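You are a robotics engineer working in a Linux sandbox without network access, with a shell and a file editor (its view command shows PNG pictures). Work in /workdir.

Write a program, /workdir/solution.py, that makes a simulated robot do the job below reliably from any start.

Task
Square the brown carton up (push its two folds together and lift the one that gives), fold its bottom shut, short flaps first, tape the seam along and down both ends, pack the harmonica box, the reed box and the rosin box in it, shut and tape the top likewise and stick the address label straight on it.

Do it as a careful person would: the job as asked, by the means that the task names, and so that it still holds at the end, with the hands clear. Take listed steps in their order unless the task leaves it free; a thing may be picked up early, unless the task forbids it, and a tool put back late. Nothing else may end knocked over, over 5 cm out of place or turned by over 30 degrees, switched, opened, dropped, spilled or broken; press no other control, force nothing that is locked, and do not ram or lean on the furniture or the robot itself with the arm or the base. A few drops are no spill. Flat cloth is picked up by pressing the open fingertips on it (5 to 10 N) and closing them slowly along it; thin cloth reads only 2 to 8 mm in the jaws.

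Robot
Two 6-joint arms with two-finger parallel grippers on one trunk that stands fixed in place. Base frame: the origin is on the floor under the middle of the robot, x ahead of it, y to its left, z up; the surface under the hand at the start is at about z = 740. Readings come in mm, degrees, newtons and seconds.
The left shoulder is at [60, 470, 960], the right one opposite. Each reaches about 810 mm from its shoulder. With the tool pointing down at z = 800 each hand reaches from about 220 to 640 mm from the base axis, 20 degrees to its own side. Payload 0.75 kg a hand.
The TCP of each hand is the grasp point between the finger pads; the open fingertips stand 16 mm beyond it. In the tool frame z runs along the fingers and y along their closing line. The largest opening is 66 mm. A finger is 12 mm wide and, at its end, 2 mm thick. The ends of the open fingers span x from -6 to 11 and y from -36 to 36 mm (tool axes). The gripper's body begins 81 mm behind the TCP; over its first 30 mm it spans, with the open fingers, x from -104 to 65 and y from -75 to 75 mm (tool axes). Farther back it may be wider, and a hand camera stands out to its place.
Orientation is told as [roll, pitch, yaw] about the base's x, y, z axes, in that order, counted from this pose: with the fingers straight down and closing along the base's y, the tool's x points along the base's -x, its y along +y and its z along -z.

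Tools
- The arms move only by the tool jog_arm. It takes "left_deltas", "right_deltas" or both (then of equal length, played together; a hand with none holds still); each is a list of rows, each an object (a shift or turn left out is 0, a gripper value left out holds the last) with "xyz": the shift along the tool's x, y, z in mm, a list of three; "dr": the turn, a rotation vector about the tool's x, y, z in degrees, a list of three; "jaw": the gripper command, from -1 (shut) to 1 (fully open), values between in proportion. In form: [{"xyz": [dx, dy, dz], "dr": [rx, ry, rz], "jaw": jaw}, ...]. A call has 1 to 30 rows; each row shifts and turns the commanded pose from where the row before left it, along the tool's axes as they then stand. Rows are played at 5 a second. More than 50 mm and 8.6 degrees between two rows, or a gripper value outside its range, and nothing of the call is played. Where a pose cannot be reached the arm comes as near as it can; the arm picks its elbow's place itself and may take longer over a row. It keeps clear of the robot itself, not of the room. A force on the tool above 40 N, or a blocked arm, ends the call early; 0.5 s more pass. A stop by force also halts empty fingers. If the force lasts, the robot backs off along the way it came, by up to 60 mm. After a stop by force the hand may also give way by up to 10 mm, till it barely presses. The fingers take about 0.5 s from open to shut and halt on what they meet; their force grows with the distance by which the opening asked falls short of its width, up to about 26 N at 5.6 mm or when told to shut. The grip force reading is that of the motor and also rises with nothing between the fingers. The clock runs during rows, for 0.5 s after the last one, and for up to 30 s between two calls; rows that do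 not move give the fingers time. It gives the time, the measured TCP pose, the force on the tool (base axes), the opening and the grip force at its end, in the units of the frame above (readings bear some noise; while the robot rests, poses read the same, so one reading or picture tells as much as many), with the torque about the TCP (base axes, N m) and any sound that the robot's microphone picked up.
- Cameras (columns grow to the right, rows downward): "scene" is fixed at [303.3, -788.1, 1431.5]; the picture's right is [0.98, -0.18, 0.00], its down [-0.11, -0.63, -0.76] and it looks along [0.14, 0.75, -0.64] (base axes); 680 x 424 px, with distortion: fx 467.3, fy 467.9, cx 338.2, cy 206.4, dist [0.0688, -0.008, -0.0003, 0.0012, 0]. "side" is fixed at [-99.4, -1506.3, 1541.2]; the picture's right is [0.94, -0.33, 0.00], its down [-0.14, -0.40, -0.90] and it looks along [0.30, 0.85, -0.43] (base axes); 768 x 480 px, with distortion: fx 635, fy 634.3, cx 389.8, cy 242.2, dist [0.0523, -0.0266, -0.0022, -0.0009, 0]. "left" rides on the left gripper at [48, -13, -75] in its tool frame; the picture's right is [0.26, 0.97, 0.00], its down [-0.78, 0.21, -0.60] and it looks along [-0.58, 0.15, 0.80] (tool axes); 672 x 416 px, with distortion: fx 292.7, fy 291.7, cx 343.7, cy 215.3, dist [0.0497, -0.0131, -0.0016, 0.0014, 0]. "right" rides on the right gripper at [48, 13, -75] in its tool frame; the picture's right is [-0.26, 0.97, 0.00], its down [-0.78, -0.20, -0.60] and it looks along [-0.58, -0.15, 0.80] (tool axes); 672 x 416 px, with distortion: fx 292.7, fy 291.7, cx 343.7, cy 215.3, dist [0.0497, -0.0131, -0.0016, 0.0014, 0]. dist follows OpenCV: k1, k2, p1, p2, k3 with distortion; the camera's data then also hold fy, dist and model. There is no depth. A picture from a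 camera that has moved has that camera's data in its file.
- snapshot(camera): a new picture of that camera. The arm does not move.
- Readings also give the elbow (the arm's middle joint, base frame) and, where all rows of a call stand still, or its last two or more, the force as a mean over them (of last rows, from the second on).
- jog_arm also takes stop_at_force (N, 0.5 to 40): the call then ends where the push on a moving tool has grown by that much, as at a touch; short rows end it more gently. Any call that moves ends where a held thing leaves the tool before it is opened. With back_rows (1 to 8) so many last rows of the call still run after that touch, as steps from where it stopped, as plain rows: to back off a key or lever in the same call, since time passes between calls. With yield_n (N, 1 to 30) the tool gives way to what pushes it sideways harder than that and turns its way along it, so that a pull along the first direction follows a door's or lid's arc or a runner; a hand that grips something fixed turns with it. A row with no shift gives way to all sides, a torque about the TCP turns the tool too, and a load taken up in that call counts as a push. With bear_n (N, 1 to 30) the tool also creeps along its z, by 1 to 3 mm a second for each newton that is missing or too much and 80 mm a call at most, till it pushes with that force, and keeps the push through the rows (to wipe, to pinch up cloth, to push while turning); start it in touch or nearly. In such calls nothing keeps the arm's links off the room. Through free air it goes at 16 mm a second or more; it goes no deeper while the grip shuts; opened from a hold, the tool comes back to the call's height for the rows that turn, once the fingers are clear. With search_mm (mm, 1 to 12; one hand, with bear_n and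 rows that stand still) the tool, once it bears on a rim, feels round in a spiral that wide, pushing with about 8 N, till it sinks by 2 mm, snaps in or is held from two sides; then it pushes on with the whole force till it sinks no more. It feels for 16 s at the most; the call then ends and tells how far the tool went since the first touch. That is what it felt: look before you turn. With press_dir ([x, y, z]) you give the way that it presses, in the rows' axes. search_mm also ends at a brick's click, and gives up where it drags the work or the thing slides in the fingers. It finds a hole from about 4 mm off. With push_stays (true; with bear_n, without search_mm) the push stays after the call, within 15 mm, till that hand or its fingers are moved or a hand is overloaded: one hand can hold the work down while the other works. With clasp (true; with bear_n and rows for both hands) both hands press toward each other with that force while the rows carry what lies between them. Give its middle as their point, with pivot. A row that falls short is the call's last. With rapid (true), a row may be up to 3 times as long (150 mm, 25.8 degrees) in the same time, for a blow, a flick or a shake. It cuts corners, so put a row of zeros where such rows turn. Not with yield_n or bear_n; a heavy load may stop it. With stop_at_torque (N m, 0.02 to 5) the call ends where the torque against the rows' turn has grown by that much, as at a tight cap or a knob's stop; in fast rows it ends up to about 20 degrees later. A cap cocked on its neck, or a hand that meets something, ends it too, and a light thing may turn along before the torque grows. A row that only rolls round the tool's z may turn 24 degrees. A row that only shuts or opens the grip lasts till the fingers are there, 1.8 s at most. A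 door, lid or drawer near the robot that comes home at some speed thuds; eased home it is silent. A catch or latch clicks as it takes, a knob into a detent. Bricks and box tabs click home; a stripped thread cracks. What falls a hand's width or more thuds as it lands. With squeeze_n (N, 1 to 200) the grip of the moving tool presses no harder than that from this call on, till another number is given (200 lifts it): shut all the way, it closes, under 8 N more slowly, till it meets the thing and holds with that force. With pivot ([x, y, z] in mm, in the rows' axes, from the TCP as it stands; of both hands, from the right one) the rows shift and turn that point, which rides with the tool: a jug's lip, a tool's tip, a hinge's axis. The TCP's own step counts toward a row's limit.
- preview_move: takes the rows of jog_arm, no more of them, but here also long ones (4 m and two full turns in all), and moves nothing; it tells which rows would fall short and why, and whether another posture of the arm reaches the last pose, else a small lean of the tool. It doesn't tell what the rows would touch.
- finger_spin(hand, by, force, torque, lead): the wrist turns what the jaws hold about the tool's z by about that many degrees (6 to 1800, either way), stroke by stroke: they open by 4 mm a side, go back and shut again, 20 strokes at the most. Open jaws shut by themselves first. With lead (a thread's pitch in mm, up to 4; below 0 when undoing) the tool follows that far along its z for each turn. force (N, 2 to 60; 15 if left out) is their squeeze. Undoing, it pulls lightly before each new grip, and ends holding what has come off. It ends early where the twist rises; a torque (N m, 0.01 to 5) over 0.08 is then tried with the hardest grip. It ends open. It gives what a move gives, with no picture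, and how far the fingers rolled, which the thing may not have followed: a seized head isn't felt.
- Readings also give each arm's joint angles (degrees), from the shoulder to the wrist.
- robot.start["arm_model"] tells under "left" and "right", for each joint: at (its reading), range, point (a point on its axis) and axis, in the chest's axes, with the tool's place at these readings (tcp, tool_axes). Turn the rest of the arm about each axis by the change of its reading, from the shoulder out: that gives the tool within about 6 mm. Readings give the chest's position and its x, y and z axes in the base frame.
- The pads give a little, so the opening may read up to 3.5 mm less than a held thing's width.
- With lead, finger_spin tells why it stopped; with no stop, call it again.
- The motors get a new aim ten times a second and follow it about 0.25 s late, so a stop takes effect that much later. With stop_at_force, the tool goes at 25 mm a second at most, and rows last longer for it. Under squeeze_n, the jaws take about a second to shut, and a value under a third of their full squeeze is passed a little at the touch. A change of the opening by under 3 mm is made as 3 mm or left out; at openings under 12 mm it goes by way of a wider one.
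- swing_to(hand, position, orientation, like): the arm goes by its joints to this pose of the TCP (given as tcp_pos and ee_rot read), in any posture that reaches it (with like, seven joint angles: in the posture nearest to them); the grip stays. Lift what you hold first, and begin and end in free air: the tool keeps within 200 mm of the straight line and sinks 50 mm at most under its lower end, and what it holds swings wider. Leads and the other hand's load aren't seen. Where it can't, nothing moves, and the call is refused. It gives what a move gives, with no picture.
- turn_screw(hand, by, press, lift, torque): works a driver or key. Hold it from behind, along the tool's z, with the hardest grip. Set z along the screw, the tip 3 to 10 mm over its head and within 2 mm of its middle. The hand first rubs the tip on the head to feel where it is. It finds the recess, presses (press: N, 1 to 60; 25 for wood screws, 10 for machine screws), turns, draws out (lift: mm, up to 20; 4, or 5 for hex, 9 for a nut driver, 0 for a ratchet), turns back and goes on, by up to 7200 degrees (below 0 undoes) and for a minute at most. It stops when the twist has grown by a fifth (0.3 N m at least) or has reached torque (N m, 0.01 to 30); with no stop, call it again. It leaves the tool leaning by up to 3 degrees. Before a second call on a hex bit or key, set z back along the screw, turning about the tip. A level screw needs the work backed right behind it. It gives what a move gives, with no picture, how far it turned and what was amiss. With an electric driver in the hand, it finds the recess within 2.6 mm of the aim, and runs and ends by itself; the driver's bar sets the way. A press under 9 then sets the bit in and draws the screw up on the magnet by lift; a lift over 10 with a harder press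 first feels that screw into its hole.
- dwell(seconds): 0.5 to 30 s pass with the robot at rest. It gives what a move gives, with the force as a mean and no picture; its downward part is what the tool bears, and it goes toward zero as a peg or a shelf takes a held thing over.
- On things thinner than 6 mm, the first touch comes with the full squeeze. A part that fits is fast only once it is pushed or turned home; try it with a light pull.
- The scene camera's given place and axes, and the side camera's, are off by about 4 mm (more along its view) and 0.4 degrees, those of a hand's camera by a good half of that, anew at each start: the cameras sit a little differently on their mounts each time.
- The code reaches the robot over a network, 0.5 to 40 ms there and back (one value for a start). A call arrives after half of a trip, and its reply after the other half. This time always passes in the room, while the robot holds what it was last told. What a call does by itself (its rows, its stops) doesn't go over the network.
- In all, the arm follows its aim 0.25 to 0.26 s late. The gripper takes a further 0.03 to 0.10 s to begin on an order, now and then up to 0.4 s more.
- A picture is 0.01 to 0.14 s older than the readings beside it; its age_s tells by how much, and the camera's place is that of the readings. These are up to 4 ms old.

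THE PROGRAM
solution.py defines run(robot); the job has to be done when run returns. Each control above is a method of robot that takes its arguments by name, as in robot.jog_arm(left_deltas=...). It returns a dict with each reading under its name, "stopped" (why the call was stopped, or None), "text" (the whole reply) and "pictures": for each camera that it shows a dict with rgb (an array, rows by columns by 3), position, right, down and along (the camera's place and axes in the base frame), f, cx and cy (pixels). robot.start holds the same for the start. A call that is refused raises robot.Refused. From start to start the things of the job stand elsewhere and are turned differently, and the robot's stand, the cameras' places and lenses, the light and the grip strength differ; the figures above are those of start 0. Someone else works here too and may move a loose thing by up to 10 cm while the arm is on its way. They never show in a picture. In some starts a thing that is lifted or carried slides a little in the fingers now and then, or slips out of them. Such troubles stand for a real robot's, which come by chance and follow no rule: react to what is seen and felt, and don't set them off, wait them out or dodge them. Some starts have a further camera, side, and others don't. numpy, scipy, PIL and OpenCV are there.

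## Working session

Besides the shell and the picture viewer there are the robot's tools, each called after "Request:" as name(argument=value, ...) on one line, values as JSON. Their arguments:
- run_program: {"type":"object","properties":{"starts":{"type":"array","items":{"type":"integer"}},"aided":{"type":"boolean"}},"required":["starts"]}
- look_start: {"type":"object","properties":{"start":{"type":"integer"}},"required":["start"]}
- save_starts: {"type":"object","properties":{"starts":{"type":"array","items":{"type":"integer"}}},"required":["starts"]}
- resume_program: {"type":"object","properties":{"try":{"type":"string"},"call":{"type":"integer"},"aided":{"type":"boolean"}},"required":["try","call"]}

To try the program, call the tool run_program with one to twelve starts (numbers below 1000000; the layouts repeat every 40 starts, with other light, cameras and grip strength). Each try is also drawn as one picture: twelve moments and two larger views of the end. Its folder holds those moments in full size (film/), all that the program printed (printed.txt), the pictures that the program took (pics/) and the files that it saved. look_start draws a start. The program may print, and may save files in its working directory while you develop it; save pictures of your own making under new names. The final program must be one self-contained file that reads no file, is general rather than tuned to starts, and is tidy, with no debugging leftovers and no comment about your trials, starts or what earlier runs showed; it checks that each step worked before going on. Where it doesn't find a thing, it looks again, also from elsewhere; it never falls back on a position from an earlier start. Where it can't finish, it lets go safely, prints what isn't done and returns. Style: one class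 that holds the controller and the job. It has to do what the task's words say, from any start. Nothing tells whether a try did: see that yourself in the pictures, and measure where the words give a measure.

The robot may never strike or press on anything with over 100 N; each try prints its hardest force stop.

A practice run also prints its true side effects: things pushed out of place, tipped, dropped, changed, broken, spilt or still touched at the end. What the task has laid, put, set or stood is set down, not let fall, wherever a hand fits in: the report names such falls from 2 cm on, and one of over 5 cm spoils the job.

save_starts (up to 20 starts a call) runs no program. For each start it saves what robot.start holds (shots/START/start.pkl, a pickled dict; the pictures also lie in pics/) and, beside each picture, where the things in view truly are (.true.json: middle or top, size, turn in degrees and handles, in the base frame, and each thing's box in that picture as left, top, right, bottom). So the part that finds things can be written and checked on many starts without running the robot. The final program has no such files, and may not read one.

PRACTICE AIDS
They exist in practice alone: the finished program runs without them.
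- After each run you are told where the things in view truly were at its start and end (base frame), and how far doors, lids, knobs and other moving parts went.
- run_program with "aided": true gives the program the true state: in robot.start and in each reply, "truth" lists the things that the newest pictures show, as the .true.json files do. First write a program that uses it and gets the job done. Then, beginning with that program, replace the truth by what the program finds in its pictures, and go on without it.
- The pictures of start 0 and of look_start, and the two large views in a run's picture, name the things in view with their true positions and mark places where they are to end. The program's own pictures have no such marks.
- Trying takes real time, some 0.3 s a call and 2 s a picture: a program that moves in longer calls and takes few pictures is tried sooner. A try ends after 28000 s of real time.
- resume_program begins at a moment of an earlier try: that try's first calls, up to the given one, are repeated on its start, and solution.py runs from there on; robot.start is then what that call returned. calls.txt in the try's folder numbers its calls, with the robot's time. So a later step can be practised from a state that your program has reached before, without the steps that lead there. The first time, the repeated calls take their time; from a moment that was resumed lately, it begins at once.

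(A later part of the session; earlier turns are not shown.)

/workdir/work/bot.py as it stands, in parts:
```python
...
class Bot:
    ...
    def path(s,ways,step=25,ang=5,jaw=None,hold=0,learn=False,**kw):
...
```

```bash
cd /workdir/work/src; cat 50_square.py 52_stand.py 55_clasp.py 60_fold.py 70_tape.py; cat ../dev.py; cat ../lg; cat /workdir/solution.py
```

```text
    # ---- Squaring the carton

    def square_up(self, fold, yaw, shift, over=138):
        """Opens the flat carton whose left fold is at fold, its tube along yaw, and sets its creases square."""
        axes = rz(yaw)

        def at(x, y, z):
            return vec(*fold, TABLE) + axes @ vec(x, y, z)

        def stop(roll, push=0.35, slid=0, back=0, up=0):
            """The left fingertips on the table against the left fold."""
            return tip_at(at(-14 * push, 2 - 10 * push - slid + back, up - 4), lean(yaw - 85, 33 + slid / 3.5, roll))

        def poke(angle, push, back=0, up=0):
            """The right fingertips' corner against the right fold, which is raised by angle."""
            tool = lean(yaw + np.interp(angle, (10, 45), (65, 80)), np.interp(angle, (10, 50), (40, 45)))
            return tip_at(at(-6 * push, -240 - 171 * cos(angle) + 26 * push * cos(angle / 2) - back,
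                             171 * sin(angle) - 26 * push * sin(angle / 2) + up - 0.5), tool)

        def fork(roll, angle, slid=0, push=0.35, back=0, up=0):
            """The open right fingers astride the raised fold."""
            tool = lean(yaw + 90, 18, roll)
            lower = vec(0, -240 - slid - 170 * cos(angle) - 3 * sin(angle) + 20 * cos(max(angle, 72)) / sin(max(angle, 72)),
                        170 * sin(angle) - 14)
            upright = np.interp(angle, (70, 82), (0, 1))
            press = ((1 - upright) * 26 * push * vec(-0.2, cos(angle / 2), -0.35 * sin(angle / 2))
                     + upright * vec(0, 1, -7))
            return at(*lower + press + vec(0, 33 * cos(18) - back, 33 * sin(18) + up)) - tool @ vec(2, 0, 16), tool

        self.grip({LEFT: 0, RIGHT: 0})
        (roll,), q = self.choose(LEFT, lambda r: [stop(r, 0, 0, 12, 40), stop(r, 0, 0, 12, 4), stop(r, 0, shift, 0, 4)],
                                 [(90,), (-90,)], ignore=("carton",))
        self.travel(LEFT, q)
        _, q = self.choose(RIGHT, lambda: [poke(0, 0, 14, 40), poke(0, 0), poke(30, 0), poke(65, 0)], [()], ignore=("carton",))
        self.travel(RIGHT, q)
        self.follow({LEFT: [stop(roll, 0, 0, 12), stop(roll, 0)], RIGHT: [poke(0, 0, 14), poke(0, 0)]}, step=6)
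        self.show("in")
        angles = [0, 4, 8, 16, 25, 35, 45, 55, 65, 55, 45, 35, 25]
        pushes = np.interp(angles, (8, 25), (1.2, 0.3))
        self.follow({LEFT: [stop(roll, p) for p in pushes], RIGHT: [poke(a, p) for a, p in zip(angles, pushes)]}, step=8)
        self.go(RIGHT, poke(25, 0, 20, 8), step=8)
        self.go(RIGHT, poke(25, 0, 30, 60))
        self.show("free")
        rest = self.truth["left wall"]["now"]
        self.grip({RIGHT: OPENING})
        (twist,), q = self.choose(RIGHT, lambda r: [fork(r, rest, 0, 0, 30, 60), fork(r, rest, 0, 0, 25, 8), fork(r, 45), fork(r, 70),
                                                    fork(r, 70, shift), fork(r, 100, shift), fork(r, over, shift)],
                                  [(90,), (-90,)], ignore=("carton",))
        self.travel(RIGHT, q)
        self.go(RIGHT, fork(twist, rest, 0, 0, 25, 8))
        self.go(RIGHT, fork(twist, rest, 0, 0, 0, 3), *[fork(twist, a) for a in np.linspace(rest, 70, 10)[1:]], step=8)
        self.show("70")
        self.follow({LEFT: [stop(roll, 0, shift, 0, 4)], RIGHT: [fork(twist, 70, shift)]}, step=8)
        self.show("shift")
        self.go(RIGHT, *[fork(twist, a, shift) for a in (76, 82, 87)], step=8)
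        lead, moved = 0, 0
        for _ in range(3):
            self.show("87")
            moved = (self.miss(LEFT) @ axes)[1] + 2
            lead = moved - (self.miss(RIGHT) @ axes)[1]
            self.go(RIGHT, fork(twist, 87, shift - lead), step=8)
        self.show("87"); self.save("s1")
        self.follow({LEFT: [stop(roll, 0, shift, 30, 20), stop(roll, 0, shift, 90, 70)],
                     RIGHT: [fork(twist, 92, shift - lead), fork(twist, 100, shift - (lead + moved) / 2)]}, step=10)
        shift -= moved
        self.show("100")
        self.go(LEFT, stop(roll, 0, shift, 210, 190))
        self.go(RIGHT, *[fork(twist, a, shift) for a in (104, 110)], step=8)
        self.show("110")
        slide = lambda a: shift + max(0, 170 * (cos(110) - cos(a)))
        self.go(RIGHT, *[fork(twist, a, slide(a)) for a in np.linspace(110, over, 8)], step=6)
        shift = slide(over)
        self.show("over")
        for _ in range(2):
            self.call("dwell", seconds=30)
        self.show("dwelt")
        self.go(RIGHT, *[fork(twist, a, shift) for a in np.linspace(over, 88, 10)], fork(twist, 88, shift, 0, 20, 45), step=8)
        self.show("free"); self.save("s2")

    def stand_up(self, middle, yaw, place, new_yaw):
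        """Takes the lying tube by its upper near flap and stands it at place, that end up."""
        def tipped(pitch, lift):
            """The tube pitched up over its far lower edge, which is drawn to its place on the way."""
            late = max(pitch, 60)
            frame = rz(yaw + (late - 60) / 30 * wrap(new_yaw - yaw))
            first = vec(*middle, 0) + rz(yaw) @ vec(0, -TALL, 0)
            last = vec(*place, 0) + frame @ (vec(0, -BREADTH, 0) + rx(90 - late) @ vec(0, 2 * BREADTH, 2 * TALL))
            axes = frame @ rx(90 - pitch)
            centre = first + min(pitch / 50, 1) * (last - first) - axes @ vec(0, BREADTH, TALL)
            return vec(*centre[:2], TABLE + BREADTH * cos(pitch) + TALL * sin(pitch) + lift), axes

        def hold(box, along, tilt, roll, back=0):
            tool = lean(0, tilt, roll)
            flap = placed(box, (vec(0, BREADTH - 2, WALL), rx(-8)))
            return placed(flap, (vec(along, 0, TALL - WALL - 11) - back * tool[:, 2], tool))

        track = [tipped(*step) for step in ((0, 0), (10, 2), (20, 3), (30, 4), (40, 6), (50, 8), (60, 8), (68, 5), (76, 4), (84, 3), (90, 0))]

        def way(*option):
            return [hold(track[0], *option, 50), *[hold(box, *option) for box in track], hold(track[-1], *option, 50)]

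        self.grip({LEFT: 48})
        option, q = self.choose(LEFT, way, [(*spot, roll) for spot in ((-55, 50), (-70, 40), (-70, 30)) for roll in (0, 180)], ignore=("carton",))
        self.travel(LEFT, q)
        poses = way(*option)
        self.go(LEFT, poses[1], step=10)
        self.show("at")
        self.grip({LEFT: 0})
        for k in (3, 5, 7, 9, 11):
            self.go(LEFT, *poses[k - 1:k + 1], step=10, angle=3)
            self.show("tip")
        self.grip({LEFT: 40})
        self.go(LEFT, poses[-1], step=10)
        self.show("free")

    # ---- Turning the carton between both hands

    def hang(self, track, squeeze=7):
        """Clasps the short walls between the shut fingertips, between which the carton swings freely, and takes that
        axis along track: pairs of its middle and its azimuth from left to right."""
        def holds(hand, skew, tilt, roll, off=0, force=0):
            mean = (track[0][1] + track[-1][1]) / 2
            poses = []
            for middle, azimuth in track:
                inward = -SIDE[hand] * rz(azimuth)[:, 0]
                tool = lean((azimuth + mean) / 2 + 90 + 90 * SIDE[hand] + skew, tilt, roll)
                pose = touching(middle - (123.5 + off) * inward, tool, inward)
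                poses.append(pressing(hand, pose, force * inward))
            return poses

        def way(hand, *option):
            wide = holds(hand, *option, 30)
            return [wide[0], *holds(hand, *option), wide[-1]]

        self.grip({h: 0 for h in HANDS})
        chosen, swing = {}, abs(track[0][1] - track[-1][1]) / 4
        options = [(skew, tilt, roll) for skew in (0, -15, 15) for tilt in (70, 62, 55) for roll in (0, 180)
                   if sin(tilt) * cos(abs(skew) + swing) > cos(41)]
        for hand in HANDS:
            chosen[hand], q = self.choose(hand, lambda *option: way(hand, *option), options, ignore=("carton",))
            self.travel(hand, q)
        self.follow({h: [holds(h, *chosen[h], 4)[0], holds(h, *chosen[h], 0, squeeze)[0]] for h in HANDS}, step=6)
        self.show("clasp")
        for k in range(1, len(track)):
            self.follow({h: [holds(h, *chosen[h], 0, squeeze)[k]] for h in HANDS}, step=8, angle=4, hold=2)
            self.show("carried")
        self.follow({h: [holds(h, *chosen[h], off)[-1] for off in (4, 30)] for h in HANDS}, step=6)
        self.show("free")

    # ---- Folding the flaps

    def fold_pair(self, top, short, over=148):
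        """Folds in the two short or the two long flaps of the opening top, one by one, with the other hand behind the
        carton. Short flaps then go on together, so far and for so long that they spring back to level."""
        first, second = (RIGHT, LEFT) if short else (LEFT, RIGHT)
        outward = {LEFT: 180 if short else 90, RIGHT: 0 if short else -90}
        angles = (0, 8, 16, 24, 34, 46, 60, 75) if short else (0, 8, 16, 24, 34, 46, 60, 75, 90)

        def on(hand, option, angle, out=60, back=0, tilt=None):
            """The fingertips on the hand's flap, out from its crease; below the crease they are on the wall."""
            skew, roll = option
            hinge = vec(LENGTH - 1.75, 0, -3.5) if short else vec(BREADTH - 1.75, 0, 0)
            normal = vec(cos(angle), 0, sin(angle))
            tool = lean(180 + skew, tilt or (np.interp(angle, (95, 150), (42, 8)) + abs(skew) / 5), roll)
            pose = touching(hinge + out * vec(-sin(angle), 0, cos(angle)) + (1.75 + back) * normal, tool, -normal)
            return placed((top[0], top[1] @ rz(outward[hand])), pose)

        def way(hand, *option):
            def at(*place, **tilt):
                return on(hand, option, *place, **tilt)

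            fold = [at(0, 60, 12), *[at(a) for a in angles]]
            if hand == first:
                poses = [at(0, 105, 15), *fold, at(35, 60, 10), at(0, 30, 15), at(0, -10, 12), *[at(0, -10)] * len(angles),
                         at(0, -5, 10), at(0, 40, 12), at(25, 60, 8)]
            else:
                poses = [at(0, 60, 40, tilt=60), at(0, 8, 12, tilt=60), *[at(0, 8, tilt=60)] * len(angles),
                         at(0, 8, 12, tilt=60), at(0, 40, 12), *fold, at(60), at(40, 60, 5), at(35, 60, 8)]
            if short:
                return poses + [at(a) for a in np.linspace(45, over, 8)] + [at(120, 60, 5), at(95, 60, 10), backed(at(90, 60, 30), 70)]
            return poses + [at(30, 60, 60)]

        self.grip({LEFT: OPENING if short else 0, RIGHT: OPENING})
        ways = self.ready_both(way, {h: list(itertools.product((35, 50) if h == LEFT and not short else (0,), (0, 180)))
                                     for h in HANDS}, ignore=("carton",))
        moved, k = np.zeros(3), 1
        for pusher, backer in ((first, second), (second, first)):
            along = top[1] @ rz(outward[backer])[:, 0]
            self.follow({h: [shifted(pose, moved) for pose in ways[h][k:k + 2]] for h in HANDS}, step=8)
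            beyond = np.zeros(3)
            for k in range(k + 2, k + len(angles) + 1):
                self.go(pusher, shifted(ways[pusher][k], moved + beyond), step=6)
                moved = along * ((self.pose(backer)[0] - ways[backer][k][0]) @ along)
                beyond = -0.9 * self.miss(pusher)
                self.show("bend", ("scene",))
            self.follow({h: [shifted(pose, moved) for pose in ways[h][k + 1:k + 3]] for h in HANDS}, step=12)
            k += 3
        ways = {h: [shifted(pose, moved) for pose in ways[h][k:]] for h in HANDS}
        if short:
            self.follow(part(ways, 0, -3), step=8)
            for seconds in (4, 8, 16):
                self.settle({h: ways[h][-4] for h in HANDS})
                self.call("dwell", seconds=seconds)
            self.show("dwelt", ("scene",))
            ways = part(ways, -3)
        self.follow(ways, step=12); self.show("free")
        return shifted(top, moved)

    def hold_shut(self, top, force=14):
        """Presses both long flaps down with the open left fingers astride the seam."""
        def press(tilt, roll, height, force=0):
            pose = placed(top, tip_at((-80, 0, 3.5 + height), lean(0, tilt, roll)))
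            return pressing(LEFT, pose, -force * UP)

        self.grip({LEFT: OPENING})
        option, q = self.choose(LEFT, lambda *o: [press(*o, 90), press(*o, 0)], itertools.product((35, 45), (0, 180)), ignore=("carton",))
        self.travel(LEFT, q)
        self.go(LEFT, press(*option, 50), press(*option, 0), press(*option, 0, force), step=6)
        self.show("held")

    # ---- Taping

    def take_gun(self, gun):
        """Takes the gun, which lies on its side in the frame gun, by its handle."""
        grasp = placed(gun, (vec(-38, -16.5, -3), lean(0, 33, 180)))
        self.grip({RIGHT: 50})
        _, q = self.choose(RIGHT, lambda: [shifted(grasp, 70 * UP), grasp], [()], ignore=("gun",))
        self.travel(RIGHT, q)
        self.go(RIGHT, shifted(grasp, 35 * UP))
        self.go(RIGHT, grasp, step=8)
        self.settle({RIGHT: grasp})
        self.show("at gun")
        self.grip({RIGHT: 0})
        self.burden[RIGHT] = 4.5, vec(30, -17, 21)
        self.go(RIGHT, shifted(grasp, 30 * UP), shifted(grasp, 150 * UP), step=8)
        self.show("lifted")
import sys,os,pickle,time
sys.path.insert(0,'/workdir/work')
os.system('cat /workdir/work/src/*.py > job_copy.py'); sys.path.insert(0,os.getcwd())
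from job_copy import *
import job_copy
np.set_printoptions(suppress=True,linewidth=200,precision=1)
LOG=open('log.txt','w')
def log(*a): print(*a,file=LOG,flush=True)
CAL={1:{'right':vec(-.3,0,.2,.86,-.69,-2.65),'left':vec(.53,.28,-.65,-.79,.15,.86)}}
C=('scene','side')
class Dev(Packer):
    def __init__(s,robot,state=None,cal=None):
        s.n=0; s.truth={}
        super().__init__(robot)
        if cal:
            s.offset={h:CAL[cal][h].copy() for h in HANDS}; s.aimed={h:s.joints(h) for h in HANDS}
        if state:
            if not state.startswith('/'):
                import glob; r,n=state.split('/'); state=glob.glob(f'/workdir/runs/{r}_*/{n}.pkl')[0]
            s.__dict__.update(pickle.load(open(state,'rb')))
    def save(s,name):
        d={k:v for k,v in s.__dict__.items() if k!='robot'}; d['last']={k:v for k,v in s.last.items() if k not in('pictures','truth')}
        pickle.dump(d,open(name+'.pkl','wb')); log('SAVED',name,'call',s.n)
    def call(s,name,**k):
        s.n+=1; r=super().call(name,**k)
        if r.get('stopped'): log('  STOP',r['stopped'][:160])
        if name=='snapshot': s.truth.update({t['name'].replace('brown carton ',''):t for t in r.get('truth',[])})
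        return r
    def note(s,*a): log('  ',*a)
    def say(s,tag='',hs=HANDS):
        log(tag,'#%d t=%.0f'%(s.n,s.last['clock']),*['%s p%s e%s F%s g%.1f'%(h[0].upper(),s.pose(h)[0].round().astype(int),s.miss(h),np.round(s.last[h+'_force']).astype(int),s.gap(h)) for h in hs])
    def show(s,tag='',cams=C,hs=HANDS):
        s.truth={}
        for c in cams: s.call('snapshot',camera=c)
        s.say(tag,hs); T=s.truth; c=T.get('brown carton',{})
        log('     carton',c.get('centre'),c.get('yaw'),c.get('tilt'),' '.join('%s=%d'%(''.join(w[0] for w in k.split()),t['now']) for k,t in sorted(T.items()) if 'now' in t and t['now'] and k!='back wall'))
    def room1(s):
        s.room.update(feeder=block((535,70,778),(150,120,76)),gun=block((414,-586,769),(307,125,58),10),leaflet=block((770,-260,890),(240,340,300)),
            harmonica=block((274,33,755),(115,40,30),102),reed=block((369,109,753),(85,52,26),-75),rosin=block((513,178,754),(55,45,28),156))
class FakeRobot:
    Refused=KeyError
    def __init__(s,i=1): s.start=pickle.load(open(f'/workdir/shots/{i}/start.pkl','rb'))
class Dry(Dev):
    quiet=False
    def call(s,name,**k):
        for h in HANDS:
            rows=k.get(h+'_deltas') or [{}]
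            if 'jaw' in rows[-1]: s.last[h+'_finger_gap']=(rows[-1]['jaw']+1)*33
            q=s.aimed[h]-s.offset[h]; p,R=forward(h,q); s.last[h+'_joint angles']=np.insert(q,2,0); s.last[h+'_tcp_pos']=p
            s.last[h+'_ee_rot']=Rotation.from_matrix(R@DOWN.T).as_euler('xyz',degrees=True)
        s.last['clock']+=.5+.2*max(len(k.get(h+'_deltas',[])) for h in HANDS)
        return {'stopped':None}
    def note(s,*a):
        if not s.quiet: print('  ',*a)
    def show(s,*a,**k): s.truth={}
    def save(s,*a): pass
def explain(b,hand,poses,ignore=()):
    for p in poses:
        w=p[0]-HAND*p[1][:,2]-SHOULDER[hand]
        print(p[0].round(),round(np.linalg.norm(w)),[(q.round(),round(b.clearance(hand,q,ignore,None,False))) for q in inverse(hand,p)])
def _choose(s,hand,way,options,**k):
    options=list(options)
    try: return Packer.choose(s,hand,way,options,**k)
    except RuntimeError:
        if not s.quiet:
            o=max(options,key=lambda o:(s.rate(hand,way(*o),**k)[0],sum(bool(inverse(hand,p)) for p in way(*o)))); print(o); explain(s,hand,way(*o),k.get('ignore',()))
        raise
Dry.choose=_choose
def _both(s,way,options,**k):
    try: return Packer.ready_both(s,way,options,**k)
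    except RuntimeError:
        if not s.quiet:
            for hand in HANDS:
                R=[(s.rate(hand,way(hand,*o),**k)[0],sum(bool(inverse(hand,p)) for p in way(hand,*o)),o) for o in options[hand]]; R.sort(reverse=True)
                print(hand,[(round(r[0]),r[2]) for r in R[:6]])
                if R[0][0]<0: explain(s,hand,way(hand,*R[0][2]),k.get('ignore',()))
        raise
Dry.ready_both=_both
def true_top(s,p,yaw):
    c=s.truth.get('brown carton')
    if not c or 'inside' not in s.truth: return p,rz(yaw)
    return vec(*s.truth['inside']['top'][:2],p[2]),rz(yaw+wrap(c['yaw']-yaw,180))
Dev.true_top=true_top
#!/bin/bash
cat $(ls -d /workdir/runs/* | tail -1)/log.txt
import sys; sys.path.insert(0,'/workdir/work')
from dev import *
def run(robot):
    b=Dev(robot,'040/s3'); b.room1()
    top=b.true_top(vec(378,-144,927),-50)
    b.room['carton']=block((*top[0][:2],876),(247,177,274),-50)
    top=b.fold_pair(top,True); log(top[0])
    b.save('s4')
    top=b.true_top(top[0],-50); log(top[0])
    top=b.fold_pair(top,False); log(top[0])
    b.save('s5')
    top=b.true_top(top[0],-50); log(top[0])
    b.hold_shut(top)
    b.save('s6')
```

```bash
cd /workdir; sed -n '/def fold_short/,/^    def [a-z_]*(self/p' runs/041_start1/job_copy.py; ls runs/043_start1 runs/041_start1; cat runs/043_start1/log.txt; cat /tmp/dry/dr.py; cat work/film.py
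```

```text
    def fold_short(self, top, over=146, dwell=0):
        """Folds in both short flaps of the opening top, so far that they spring back to level."""
        def push(hand, angle, roll, back=0):
            end = SIDE[hand]
            normal = vec(end * cos(angle), 0, sin(angle))
            point = vec(end * 120, 0, -3.5) + 62 * vec(-end * sin(angle), 0, cos(angle)) + (3.5 + back) * normal
            tool = lean(90 + 90 * end, np.interp(angle, (95, 150), (42, 8)), roll)
            return placed(top, touching(point, tool, -normal))

        def way(hand, roll):
            return [shifted(push(hand, 0, roll, 15), 45 * UP), push(hand, 0, roll, 12),
                    *[push(hand, a, roll) for a in np.linspace(0, over, 10)],
                    push(hand, 120, roll, 5), push(hand, 95, roll, 10), backed(push(hand, 90, roll, 30), 70)]

        self.grip({h: 0 for h in HANDS})
        ways = self.ready_both(way, [(0,), (180,)], ignore=("carton",))
        self.follow(part(ways, 1, 8), step=8)
        for n in dwell:
            self.follow(part(ways, 8, 12), step=8)
            self.settle({h: ways[h][11] for h in HANDS}); self.show("settled", ("scene",))
            for _ in range(n):
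                self.call("dwell", seconds=30)
            self.show("dwelt", ("scene",))
            self.follow({h: ways[h][12:14] + ways[h][6:7] for h in HANDS}, step=12); self.show("rest %d" % n, ("scene",))
            self.call("dwell", seconds=10); self.show("later", ("scene",))
            self.follow(part(ways, 7, 8), step=8)
        self.follow(part(ways, 14), step=12); self.show("free")

    def fold_long(self, top, dwell=0):
runs/041_start1:
__pycache__
calls.txt
film
film.png
job_copy.py
log.txt
pics
printed.txt
s4.pkl
solution.py

runs/043_start1:
__pycache__
calls.txt
film
film.png
job_copy.py
log.txt
pics
printed.txt
solution.py
   both choose (0, 0) (0, 180) score 14
bend #90 t=196 L p[283 -32 935] e[-1.2  0.1 -0.3] F[-4  7  1] g65.9 R p[ 461 -245  985] e[ 2.3 -4.  -4. ] F[11  0  0] g65.5
     carton [307.0, -191.0, 876.0] -49.0 90 bbf=-1 fbf=0 ftf=1 lw=88 rbf=3 rw=88
bend #92 t=198 L p[283 -32 935] e[-1.4 -0.1 -0.4] F[-3  6  1] g65.9 R p[ 457 -239  987] e[ 5.3 -8.8 -4.2] F[12 -2  1] g65.5
     carton [308.0, -190.0, 876.0] -48.0 90 bbf=-1 fbf=0 ftf=1 lw=87 rbf=9 rw=87
bend #94 t=199 L p[282 -32 935] e[-2.  -0.1 -0.5] F[-4  6  1] g65.9 R p[ 451 -232  986] e[  7.9 -12.3  -2.9] F[12 -2  1] g65.5
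     carton [308.0, -190.0, 876.0] -48.0 90 bbf=-1 fbf=0 ftf=1 lbf=0 lw=87 rbf=18 rw=87
bend #96 t=200 L p[282 -32 935] e[-2.2 -0.2 -0.6] F[-4  8  1] g65.9 R p[ 444 -222  981] e[  8.7 -12.8  -1.9] F[12 -2  1] g65.5
     carton [308.0, -189.0, 876.0] -48.0 90 bbf=-1 fbf=0 ftf=1 lbf=0 lw=87 rbf=31 rw=87
bend #98 t=201 L p[281 -33 935] e[-3.5 -1.2 -0.7] F[-4  7  2] g65.9 R p[ 434 -210  975] e[  9.3 -12.5  -3.1] F[12 -1  0] g65.5
     carton [308.0, -189.0, 877.0] -48.0 90 bbf=-1 fbf=0 ftf=1 lbf=0 lw=86 rbf=46 rw=86
bend #100 t=202 L p[281 -33 934] e[-3.6 -1.3 -0.8] F[-4  6  1] g65.9 R p[ 423 -197  971] e[  8.1 -10.9  -1.9] F[12 -1  1] g65.5
     carton [307.0, -189.0, 876.0] -48.0 90 bbf=-1 fbf=0 ftf=1 lbf=1 lw=86 rbf=58 rw=86
bend #102 t=204 L p[281 -33 934] e[-3.6 -1.4 -0.8] F[-4  7  1] g65.9 R p[ 419 -192  961] e[ 7.4 -9.3  3. ] F[ 4 -4  6] g65.7
     carton [308.0, -188.0, 876.0] -48.0 90 bbf=-2 fbf=0 ftf=0 lbf=1 lw=86 rbf=69 rw=86
bend #106 t=210 L p[288 -37 992] e[-2.   1.4  0.2] F[-4  9 -1] g65.9 R p[ 462 -246  916] e[-1.5  0.  -3.4] F[10  0 -2] g65.5
     carton [306.0, -193.0, 876.0] -45.0 90 bbf=-1 fbf=0 ftf=0 lbf=5 lw=85 rbf=33 rw=85
bend #108 t=211 L p[293 -45 990] e[-3.7  1.   0.4] F[-5 11  0] g65.9 R p[ 464 -248  916] e[-0.2 -2.2 -3.4] F[10  0 -3] g65.5
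     carton [303.0, -199.0, 878.0] -42.0 90 bbf=-2 btf=0 fbf=0 lbf=9 lw=82 rbf=33 rw=82
bend #110 t=212 L p[300 -53 989] e[-5.   0.6  1.8] F[-6 12  0] g65.9 R p[ 465 -250  916] e[ 0.8 -4.1 -3.6] F[11 -2 -1] g65.5
     carton [294.0, -213.0, 879.0] -34.0 90 bbf=-8 btf=0 fbf=0 lbf=10 lw=73 rbf=33 rw=73
bend #112 t=214 L p[305 -63 983] e[-8.  -1.5  2. ] F[-8 12  0] g65.9 R p[ 468 -256  916] e[ 4.5 -9.9 -3.9] F[11 -3 -1] g65.5
     carton [301.0, -218.0, 877.0] -30.0 90 bbf=-12 btf=0 fbf=-1 lbf=10 lw=68 rbf=34 rw=68
bend #114 t=215 L p[327 -75 979] e[-2.2  0.8  2.2] F[-7 10 -1] g65.9 R p[ 467 -252  916] e[ 2.7 -5.9 -3.7] F[ 8 -1 -2] g65.5
     carton [344.0, -204.0, 876.0] -12.0 90 bbf=-10 fbf=-1 ftf=0 lbf=4 lw=52 rbf=19 rw=52
bend #116 t=216 L p[331 -84 972] e[-0.1  2.4  1.5] F[-5 10  0] g65.9 R p[ 466 -251  916] e[ 2.2 -5.  -3.3] F[ 9  0 -2] g65.5
     carton [353.0, -204.0, 876.0] -8.0 90 bbf=-10 fbf=-1 ftf=0 lbf=3 lw=48 rbf=16 rw=48
bend #118 t=217 L p[332 -92 961] e[-0.8  0.3  3.8] F[-4 10  0] g65.9 R p[ 466 -250  916] e[ 1.7 -3.9 -3.1] F[ 8  0 -2] g65.7
     carton [359.0, -206.0, 876.0] -4.0 90 bbf=-9 fbf=-1 ftf=0 lbf=2 lw=46 rbf=15 rw=46
  STOP stopped in row 3 (right hand): the force on the tool passed its limit at 42 N (the readings are from after the stop); the commanded pose is now the measured one
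import sys; sys.path.insert(0,'/workdir/work')
import dev
dev.Dev=dev.Dry
src=open('/workdir/solution.py').read(); g={}; exec(src,g); g['run'](dev.FakeRobot())
import sys,glob,os;sys.path.insert(0,'/workdir/work')
from mont import *
# film.py cam cols scale [crop x0,y0,x1,y1|-] [first:last:step] [run]
run=sys.argv[6] if len(sys.argv)>6 else sorted(glob.glob('/workdir/runs/*'))[-1]
cams=sys.argv[1].split(',')
F=[f for f in sorted(glob.glob(run+'/pics/*.png'),key=lambda f:int(os.path.basename(f).split('_')[0])) if os.path.basename(f)[:-4].split('_')[1] in cams and not os.path.basename(f).startswith('000')]
if len(sys.argv)>5 and sys.argv[5]!='-': F=F[slice(*[int(v) if v else None for v in sys.argv[5].split(':')])]
I=[Image.open(f).convert('RGB') for f in F]
if len(sys.argv)>4 and sys.argv[4]!='-': I=[i.crop([int(v) for v in sys.argv[4].split(',')]) for i in I]
mont(I,int(sys.argv[2]),'/workdir/work/c1.png',float(sys.argv[3]),[os.path.basename(f)[:-4] for f in F])
```

View /workdir/runs/041_start1/film.png

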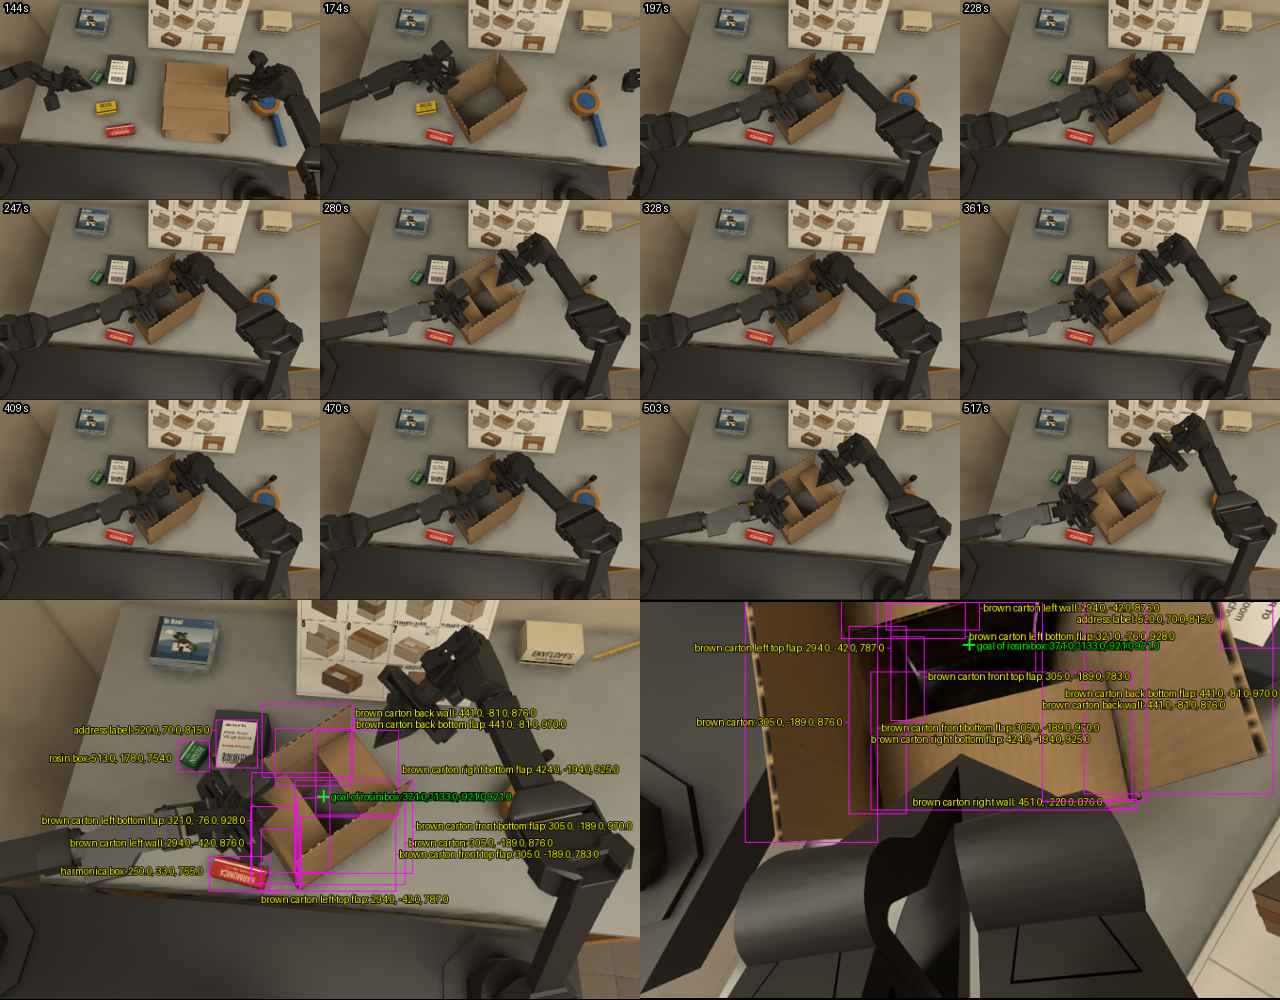

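```bash
cd /workdir; cat runs/041_start1/log.txt; python3 - <<'E'
import json
d=json.load(open('shots/1/pics/000_scene.true.json')) if __import__('os').path.exists('shots/1/pics/000_scene.true.json') else None
import glob
print(glob.glob('shots/1/**',recursive=True))
for t in (d if isinstance(d,list) else d.get('things',d)): print(t)
E
```

```text
   both choose (0,) (180,) score 14
settled #91 t=197 L p[324 -82 898] e[ 2.8 -1.4  8.1] F[-2  4 -1] g0.0 R p[ 427 -200  893] e[-4.3  6.6  3.2] F[-7 -2  2] g0.0
     carton [304.0, -189.0, 876.0] -50.0 90 bbf=-1 fbf=0 ftf=0 lbf=135 lw=88 rbf=142 rw=88
dwelt #93 t=228 L p[324 -83 901] e[ 2.6 -2.8 11.8] F[ 1 -1  1] g0.0 R p[ 430 -200  893] e[-1.2  6.3  2.9] F[-3  1  2] g0.0
     carton [304.0, -189.0, 876.0] -50.0 90 bbf=-1 fbf=0 ftf=0 lbf=131 lw=88 rbf=143 rw=88
rest 1 #95 t=230 L p[331 -85 966] e[ 1.8  0.9 -4.6] F[  3 -10  -1] g0.0 R p[ 420 -193  965] e[-0.8  1.  -3.3] F[ 0 -1 -4] g0.0
     carton [304.0, -189.0, 876.0] -50.0 90 bbf=-1 btf=1 fbf=0 lbf=77 lw=88 rbf=87 rw=88
later #97 t=241 L p[330 -84 967] e[ 0.4  1.5 -4. ] F[ 2 -6 -1] g0.0 R p[ 421 -194  968] e[0.6 0.2 0.3] F[ 2  1 -1] g0.0
     carton [304.0, -189.0, 876.0] -50.0 90 bbf=-1 fbf=0 ftf=0 lbf=77 lw=88 rbf=87 rw=88
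settled #102 t=247 L p[321 -81 895] e[1.7 0.6 7.3] F[-4  9 -1] g0.0 R p[ 426 -201  893] e[-4.7  5.9  3.4] F[-6 -2  2] g0.0
     carton [304.0, -189.0, 876.0] -50.0 90 bbf=-1 fbf=0 ftf=0 lbf=138 lw=88 rbf=142 rw=88
dwelt #104 t=278 L p[321 -83 896] e[ 0.9 -1.5  8.1] F[ 1 -1  1] g0.0 R p[ 428 -201  892] e[-2.6  5.3  2.6] F[0 2 3] g0.0
     carton [304.0, -189.0, 876.0] -50.0 90 bbf=-1 fbf=0 ftf=0 lbf=136 lw=88 rbf=143 rw=88
rest 1 #106 t=280 L p[331 -85 966] e[ 1.8  0.8 -4.8] F[  4 -10  -1] g0.0 R p[ 420 -194  965] e[-0.3  0.9 -3.2] F[ 0  0 -4] g0.0
     carton [304.0, -189.0, 876.0] -50.0 90 bbf=-1 btf=1 fbf=0 lbf=81 lw=88 rbf=87 rw=88
later #108 t=291 L p[330 -84 968] e[ 0.7  1.6 -3.3] F[ 3 -6 -1] g0.0 R p[ 421 -194  968] e[ 0.6  0.6 -0.1] F[ 2  1 -2] g0.0
     carton [304.0, -189.0, 876.0] -50.0 90 bbf=-1 fbf=0 ftf=0 lbf=81 lw=88 rbf=87 rw=88
settled #113 t=298 L p[323 -82 896] e[2.3 0.1 3.8] F[-3 10 -1] g0.0 R p[ 427 -200  892] e[-3.5  4.9  2.3] F[-7 -1  2] g0.0
     carton [304.0, -189.0, 876.0] -50.0 90 bbf=-1 fbf=0 ftf=0 lbf=137 lw=88 rbf=142 rw=88
dwelt #116 t=359 L p[321 -84 897] e[ 1.  -2.2  4.7] F[0 0 3] g0.0 R p[ 429 -200  891] e[-1.2  5.2  1.6] F[-2  1  2] g0.0
     carton [304.0, -189.0, 876.0] -50.0 90 bbf=-1 fbf=0 ftf=0 lbf=135 lw=88 rbf=144 rw=88
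rest 2 #118 t=361 L p[330 -85 966] e[ 0.7  1.  -4.7] F[  4 -10  -1] g0.0 R p[ 420 -194  964] e[-0.9  0.7 -3.8] F[ 1  0 -3] g0.0
     carton [304.0, -189.0, 876.0] -50.0 90 bbf=-1 fbf=0 ftf=0 lbf=83 lw=88 rbf=87 rw=88
later #120 t=372 L p[329 -84 967] e[-0.4  1.7 -3.7] F[ 2 -3 -2] g0.0 R p[ 421 -194  968] e[ 0.7  0.6 -0.5] F[ 1  0 -2] g0.0
     carton [304.0, -189.0, 876.0] -50.0 90 bbf=-1 fbf=0 ftf=0 lbf=83 lw=88 rbf=87 rw=88
settled #125 t=378 L p[321 -83 898] e[ 1.5 -1.3  7.2] F[-3  7 -2] g0.0 R p[ 425 -200  892] e[-5.7  6.   2.2] F[-5 -1  3] g0.0
     carton [304.0, -189.0, 876.0] -50.0 90 bbf=-1 fbf=0 ftf=0 lbf=135 lw=88 rbf=141 rw=88
dwelt #130 t=500 L p[321 -85 901] e[ 1.  -3.4 10. ] F[ 1 -1  2] g0.0 R p[ 429 -201  890] e[-2.3  4.6  1. ] F[-2  2  1] g0.0
     carton [305.0, -189.0, 876.0] -50.0 90 bbf=-1 fbf=0 ftf=0 lbf=132 lw=88 rbf=144 rw=88
rest 4 #132 t=503 L p[329 -84 967] e[ 0.   1.5 -4.3] F[  4 -10   0] g0.0 R p[ 420 -195  965] e[-0.6 -0.1 -3.1] F[ 0  0 -3] g0.0
     carton [305.0, -189.0, 876.0] -50.0 90 bbf=-1 fbf=0 ftf=0 lbf=84 lw=88 rbf=88 rw=88
later #134 t=514 L p[328 -84 967] e[-1.1  2.3 -3.7] F[ 2 -6 -1] g0.0 R p[ 421 -195  968] e[ 0.7 -0.6 -0. ] F[ 2  1 -2] g0.0
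     carton [305.0, -189.0, 876.0] -50.0 90 bbf=-1 fbf=0 ftf=0 lbf=84 lw=88 rbf=88 rw=88
free #138 t=517 L p[ 304  -55 1023] e[-0.   0.9 -3.5] F[ 3 -9  0] g0.0 R p[ 445 -225 1024] e[-0.7 -0.5 -0.6] F[-9 -3 -2] g0.0
     carton [305.0, -189.0, 876.0] -50.0 90 bbf=-1 fbf=0 ftf=0 lbf=84 lw=88 rbf=88 rw=88
SAVED s4 call 138
['shots/1/', 'shots/1/start.pkl', 'shots/1/pics', 'shots/1/pics/000_scene.png', 'shots/1/pics/000_left.json', 'shots/1/pics/000_left.png', 'shots/1/pics/000_side.true.json', 'shots/1/pics/000_scene.json', 'shots/1/pics/000_scene.true.json', 'shots/1/pics/000_right.true.json', 'shots/1/pics/000_right.png', 'shots/1/pics/000_left.true.json', 'shots/1/pics/000_side.json', 'shots/1/pics/000_right.json', 'shots/1/pics/000_side.png']
{'name': 'brown carton', 'centre': [390.0, -165.0, 742.0], 'size': [240.0, 101.0, 4.0], 'yaw': -90.0, 'tilt': 0, 'foot_top_z': [740.0, 743.0]}
{'name': 'harmonica box', 'centre': [274.0, 33.0, 755.0], 'size': [115.0, 40.0, 30.0], 'yaw': 102.0, 'tilt': 0, 'foot_top_z': [740.0, 770.0], 'box': [225, 263, 287, 294]}
{'name': 'brown carton inside', 'top': [345.0, -165.0, 828.0], 'size': [228.0, 158.0], 'yaw': -90.0}
{'name': 'reed box', 'centre': [369.0, 109.0, 753.0], 'size': [85.0, 52.0, 26.0], 'yaw': -75.0, 'tilt': 0, 'foot_top_z': [740.0, 766.0], 'box': [204, 214, 250, 248]}
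{'name': 'rosin box', 'centre': [513.0, 178.0, 754.0], 'size': [55.0, 45.0, 28.0], 'yaw': 156.0, 'tilt': 0, 'foot_top_z': [740.0, 768.0], 'box': [189, 149, 222, 174]}
{'name': 'address label', 'centre': [520.0, 70.0, 815.0], 'size': [76.0, 114.0, 0.0], 'yaw': -90.0, 'tilt': 0, 'foot_top_z': [814.0, 816.0], 'box': [229, 127, 273, 180]}
{'name': 'brown carton back wall', 'centre': [390.0, -335.0, 752.0], 'moves': 'turns', 'axis': [-1.0, 0.0, 0.0], 'pivot': [390.0, -455.0, 750.0], 'now': 178.0, 'shut_open': [90.0, 0.0], 'box': [381, 211, 503, 268]}
{'name': 'brown carton back top flap', 'centre': [484.0, -335.0, 752.0], 'handles': [[519.0, -335.0, 752.0]], 'moves': 'turns', 'axis': [0.0, 1.0, 0.0], 'pivot': [441.0, -335.0, 752.0], 'now': 0.0, 'shut_open': [90.0, 0.0], 'box': [386, 173, 499, 220]}
{'name': 'brown carton front top flap', 'centre': [484.0, -165.0, 742.0], 'handles': [[519.0, -165.0, 742.0]], 'moves': 'turns', 'axis': [0.0, -1.0, 0.0], 'pivot': [441.0, -165.0, 742.0], 'now': 0.0, 'shut_open': [90.0, 0.0], 'box': [310, 169, 387, 211]}
{'name': 'brown carton left wall', 'centre': [390.0, -130.0, 749.0], 'moves': 'turns', 'axis': [-1.0, 0.0, 0.0], 'pivot': [390.0, -215.0, 750.0], 'now': 2.0, 'shut_open': [90.0, 0.0], 'box': [299, 207, 384, 257]}
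{'name': 'brown carton left top flap', 'centre': [480.0, -130.0, 749.0], 'handles': [[515.0, -130.0, 749.0]], 'moves': 'turns', 'axis': [0.0, 1.0, -0.03], 'pivot': [437.0, -130.0, 749.0], 'now': 0.0, 'shut_open': [90.0, 0.0], 'box': [306, 171, 385, 212]}
{'name': 'brown carton back bottom flap', 'centre': [296.0, -335.0, 752.0], 'handles': [[261.0, -374.0, 752.0]], 'moves': 'turns', 'axis': [0.0, -1.0, 0.0], 'pivot': [339.0, -335.0, 752.0], 'now': 0.0, 'shut_open': [90.0, 0.0], 'box': [381, 257, 502, 311]}
{'name': 'brown carton front bottom flap', 'centre': [296.0, -165.0, 742.0], 'handles': [[261.0, -126.0, 742.0]], 'moves': 'turns', 'axis': [0.0, 1.0, 0.0], 'pivot': [339.0, -165.0, 742.0], 'now': 0.0, 'shut_open': [90.0, 0.0], 'box': [296, 258, 413, 304]}
{'name': 'brown carton left bottom flap', 'centre': [300.0, -130.0, 749.0], 'handles': [[265.0, -157.0, 750.0]], 'moves': 'turns', 'axis': [0.0, -1.0, 0.03], 'pivot': [343.0, -130.0, 749.0], 'now': 0.0, 'shut_open': [90.0, 0.0], 'box': [296, 250, 380, 298]}
{'name': 'label feeder', 'centre': [546.0, 70.0, 777.0], 'size': [120.0, 118.0, 75.0], 'yaw': -90.0, 'tilt': 0, 'foot_top_z': [740.0, 815.0], 'box': [221, 116, 288, 181]}
{'name': 'blue tape gun', 'centre': [414.0, -586.0, 769.0], 'size': [307.0, 125.0, 58.0], 'yaw': 10.0, 'tilt': 0, 'foot_top_z': [740.0, 798.0], 'handles': [[325.0, -619.0, 769.0]], 'box': [548, 159, 604, 294]}
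```

```bash
cd /workdir/runs; for d in 023_* 024_*; do echo $d; ls -l --time-style=full-iso $d $d/pics | awk '{print $7,$9}' | sort | sed -n '3p;4p;$p'; tail -1 $d/calls.txt | cut -c1-100; done; cat 042_start1/log.txt; nproc; free -g
```

```text
023_start0
 
 
21:08:12.659064075 film
4 11.1 s snapshot
023_start14
 
 
21:08:13.643064111 film
4 11.2 s snapshot
023_start2
 
 
21:08:14.003064124 film
4 11.4 s snapshot
023_start32
 
 
21:08:13.955064123 film
4 11.2 s snapshot
024_start1
 
 
21:12:58.615074527 film
100 305.5 s jog_arm
024_start14
 
 
21:12:57.427074483 film
100 295.3 s jog_arm
   both choose (55, 50, 0) (-30, 35, 90) score 24
45 #144 t=533 L p[445 -72 996] e[38.4 25.6  7. ] F[-2 14  0] g0.0 R p[ 321 -169  983] e[-7.6  0.2 -0.8] F[-10  -9   3] g0.0
     carton [321.0, -173.0, 876.0] -56.0 90 bbf=19 btf=1 fbf=14 ftf=-1 lbf=84 lw=88 rbf=87 rw=88
90 #147 t=535 L p[ 393 -110  961] e[ 3.6  0.1 14.8] F[ 2 -1  8] g0.0 R p[ 349 -156  942] e[-2.6  0.6 -1.5] F[-1  1  4] g0.0
     carton [364.0, -158.0, 876.0] -50.0 90 bbf=66 btf=1 fbf=3 ftf=-1 lbf=87 lw=87 rbf=89 rw=87
free #150 t=538 L p[ 441  -68 1028] e[ 1.5  1.8 -3.8] F[ 0  0 -4] g0.0 R p[ 295 -197 1025] e[-0.8  0.1 -1.5] F[5 3 1] g0.0
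     carton [362.0, -159.0, 876.0] -51.0 90 bbf=32 btf=0 fbf=3 ftf=0 lbf=83 lw=88 rbf=88 rw=88
SAVED s5 call 150
   left chooses (35, 0) score 11
held #155 t=551 L p[310 -57 918] e[ 0.4 -1.2  9.7] F[1 0 4] g65.9 R p[ 294 -198 1024] e[-2.4 -1.1 -2.5] F[3 1 1] g0.0
     carton [363.0, -133.0, 876.0] -42.0 90 bbf=32 btf=0 fbf=3 ftf=0 lbf=124 ltf=0 lw=89 rbf=87 rw=89
SAVED s6 call 155
   right chooses () score 19
at gun #164 t=568 L p[310 -57 917] e[ 0.2 -1.2  9.2] F[2 1 5] g65.9 R p[ 378 -607  764] e[-1.9  1.2 -3.2] F[ 4 -1 -2] g49.8
     carton [363.0, -133.0, 876.0] -42.0 90 bbf=32 btf=0 fbf=3 ftf=0 lbf=124 ltf=0 lw=89 rbf=87
lifted #168 t=574 L p[310 -57 917] e[-0.  -1.3  9.2] F[0 1 6] g65.9 R p[ 380 -610  916] e[ 0.5 -1.   0.4] F[ 0  0 -9] g21.8
     carton [362.0, -133.0, 876.0] -42.0 90 bbf=32 btf=0 fbf=3 ftf=0 lbf=124 ltf=0 lw=89 rbf=87
{'name': 'blue tape gun', 'centre': [416.0, -587.0, 920.0], 'size': [307.0, 125.0, 58.0], 'yaw': 10.0, 'tilt': 2, 'foot_top_z': [886.0, 955.0], 'handles': [[326.0, -620.0, 923.0]]} (array([ 379.9, -609.8,  916.4]), array([[ 0.8,  0.2,  0.5],
       [ 0.1, -1. ,  0.1],
       [ 0.5,  0. , -0.8]]))
SAVED s7 call 168
2
               total        used        free      shared  buff/cache   available
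Mem:               3           0           3           0           0           3
Swap:              0           0           0
```

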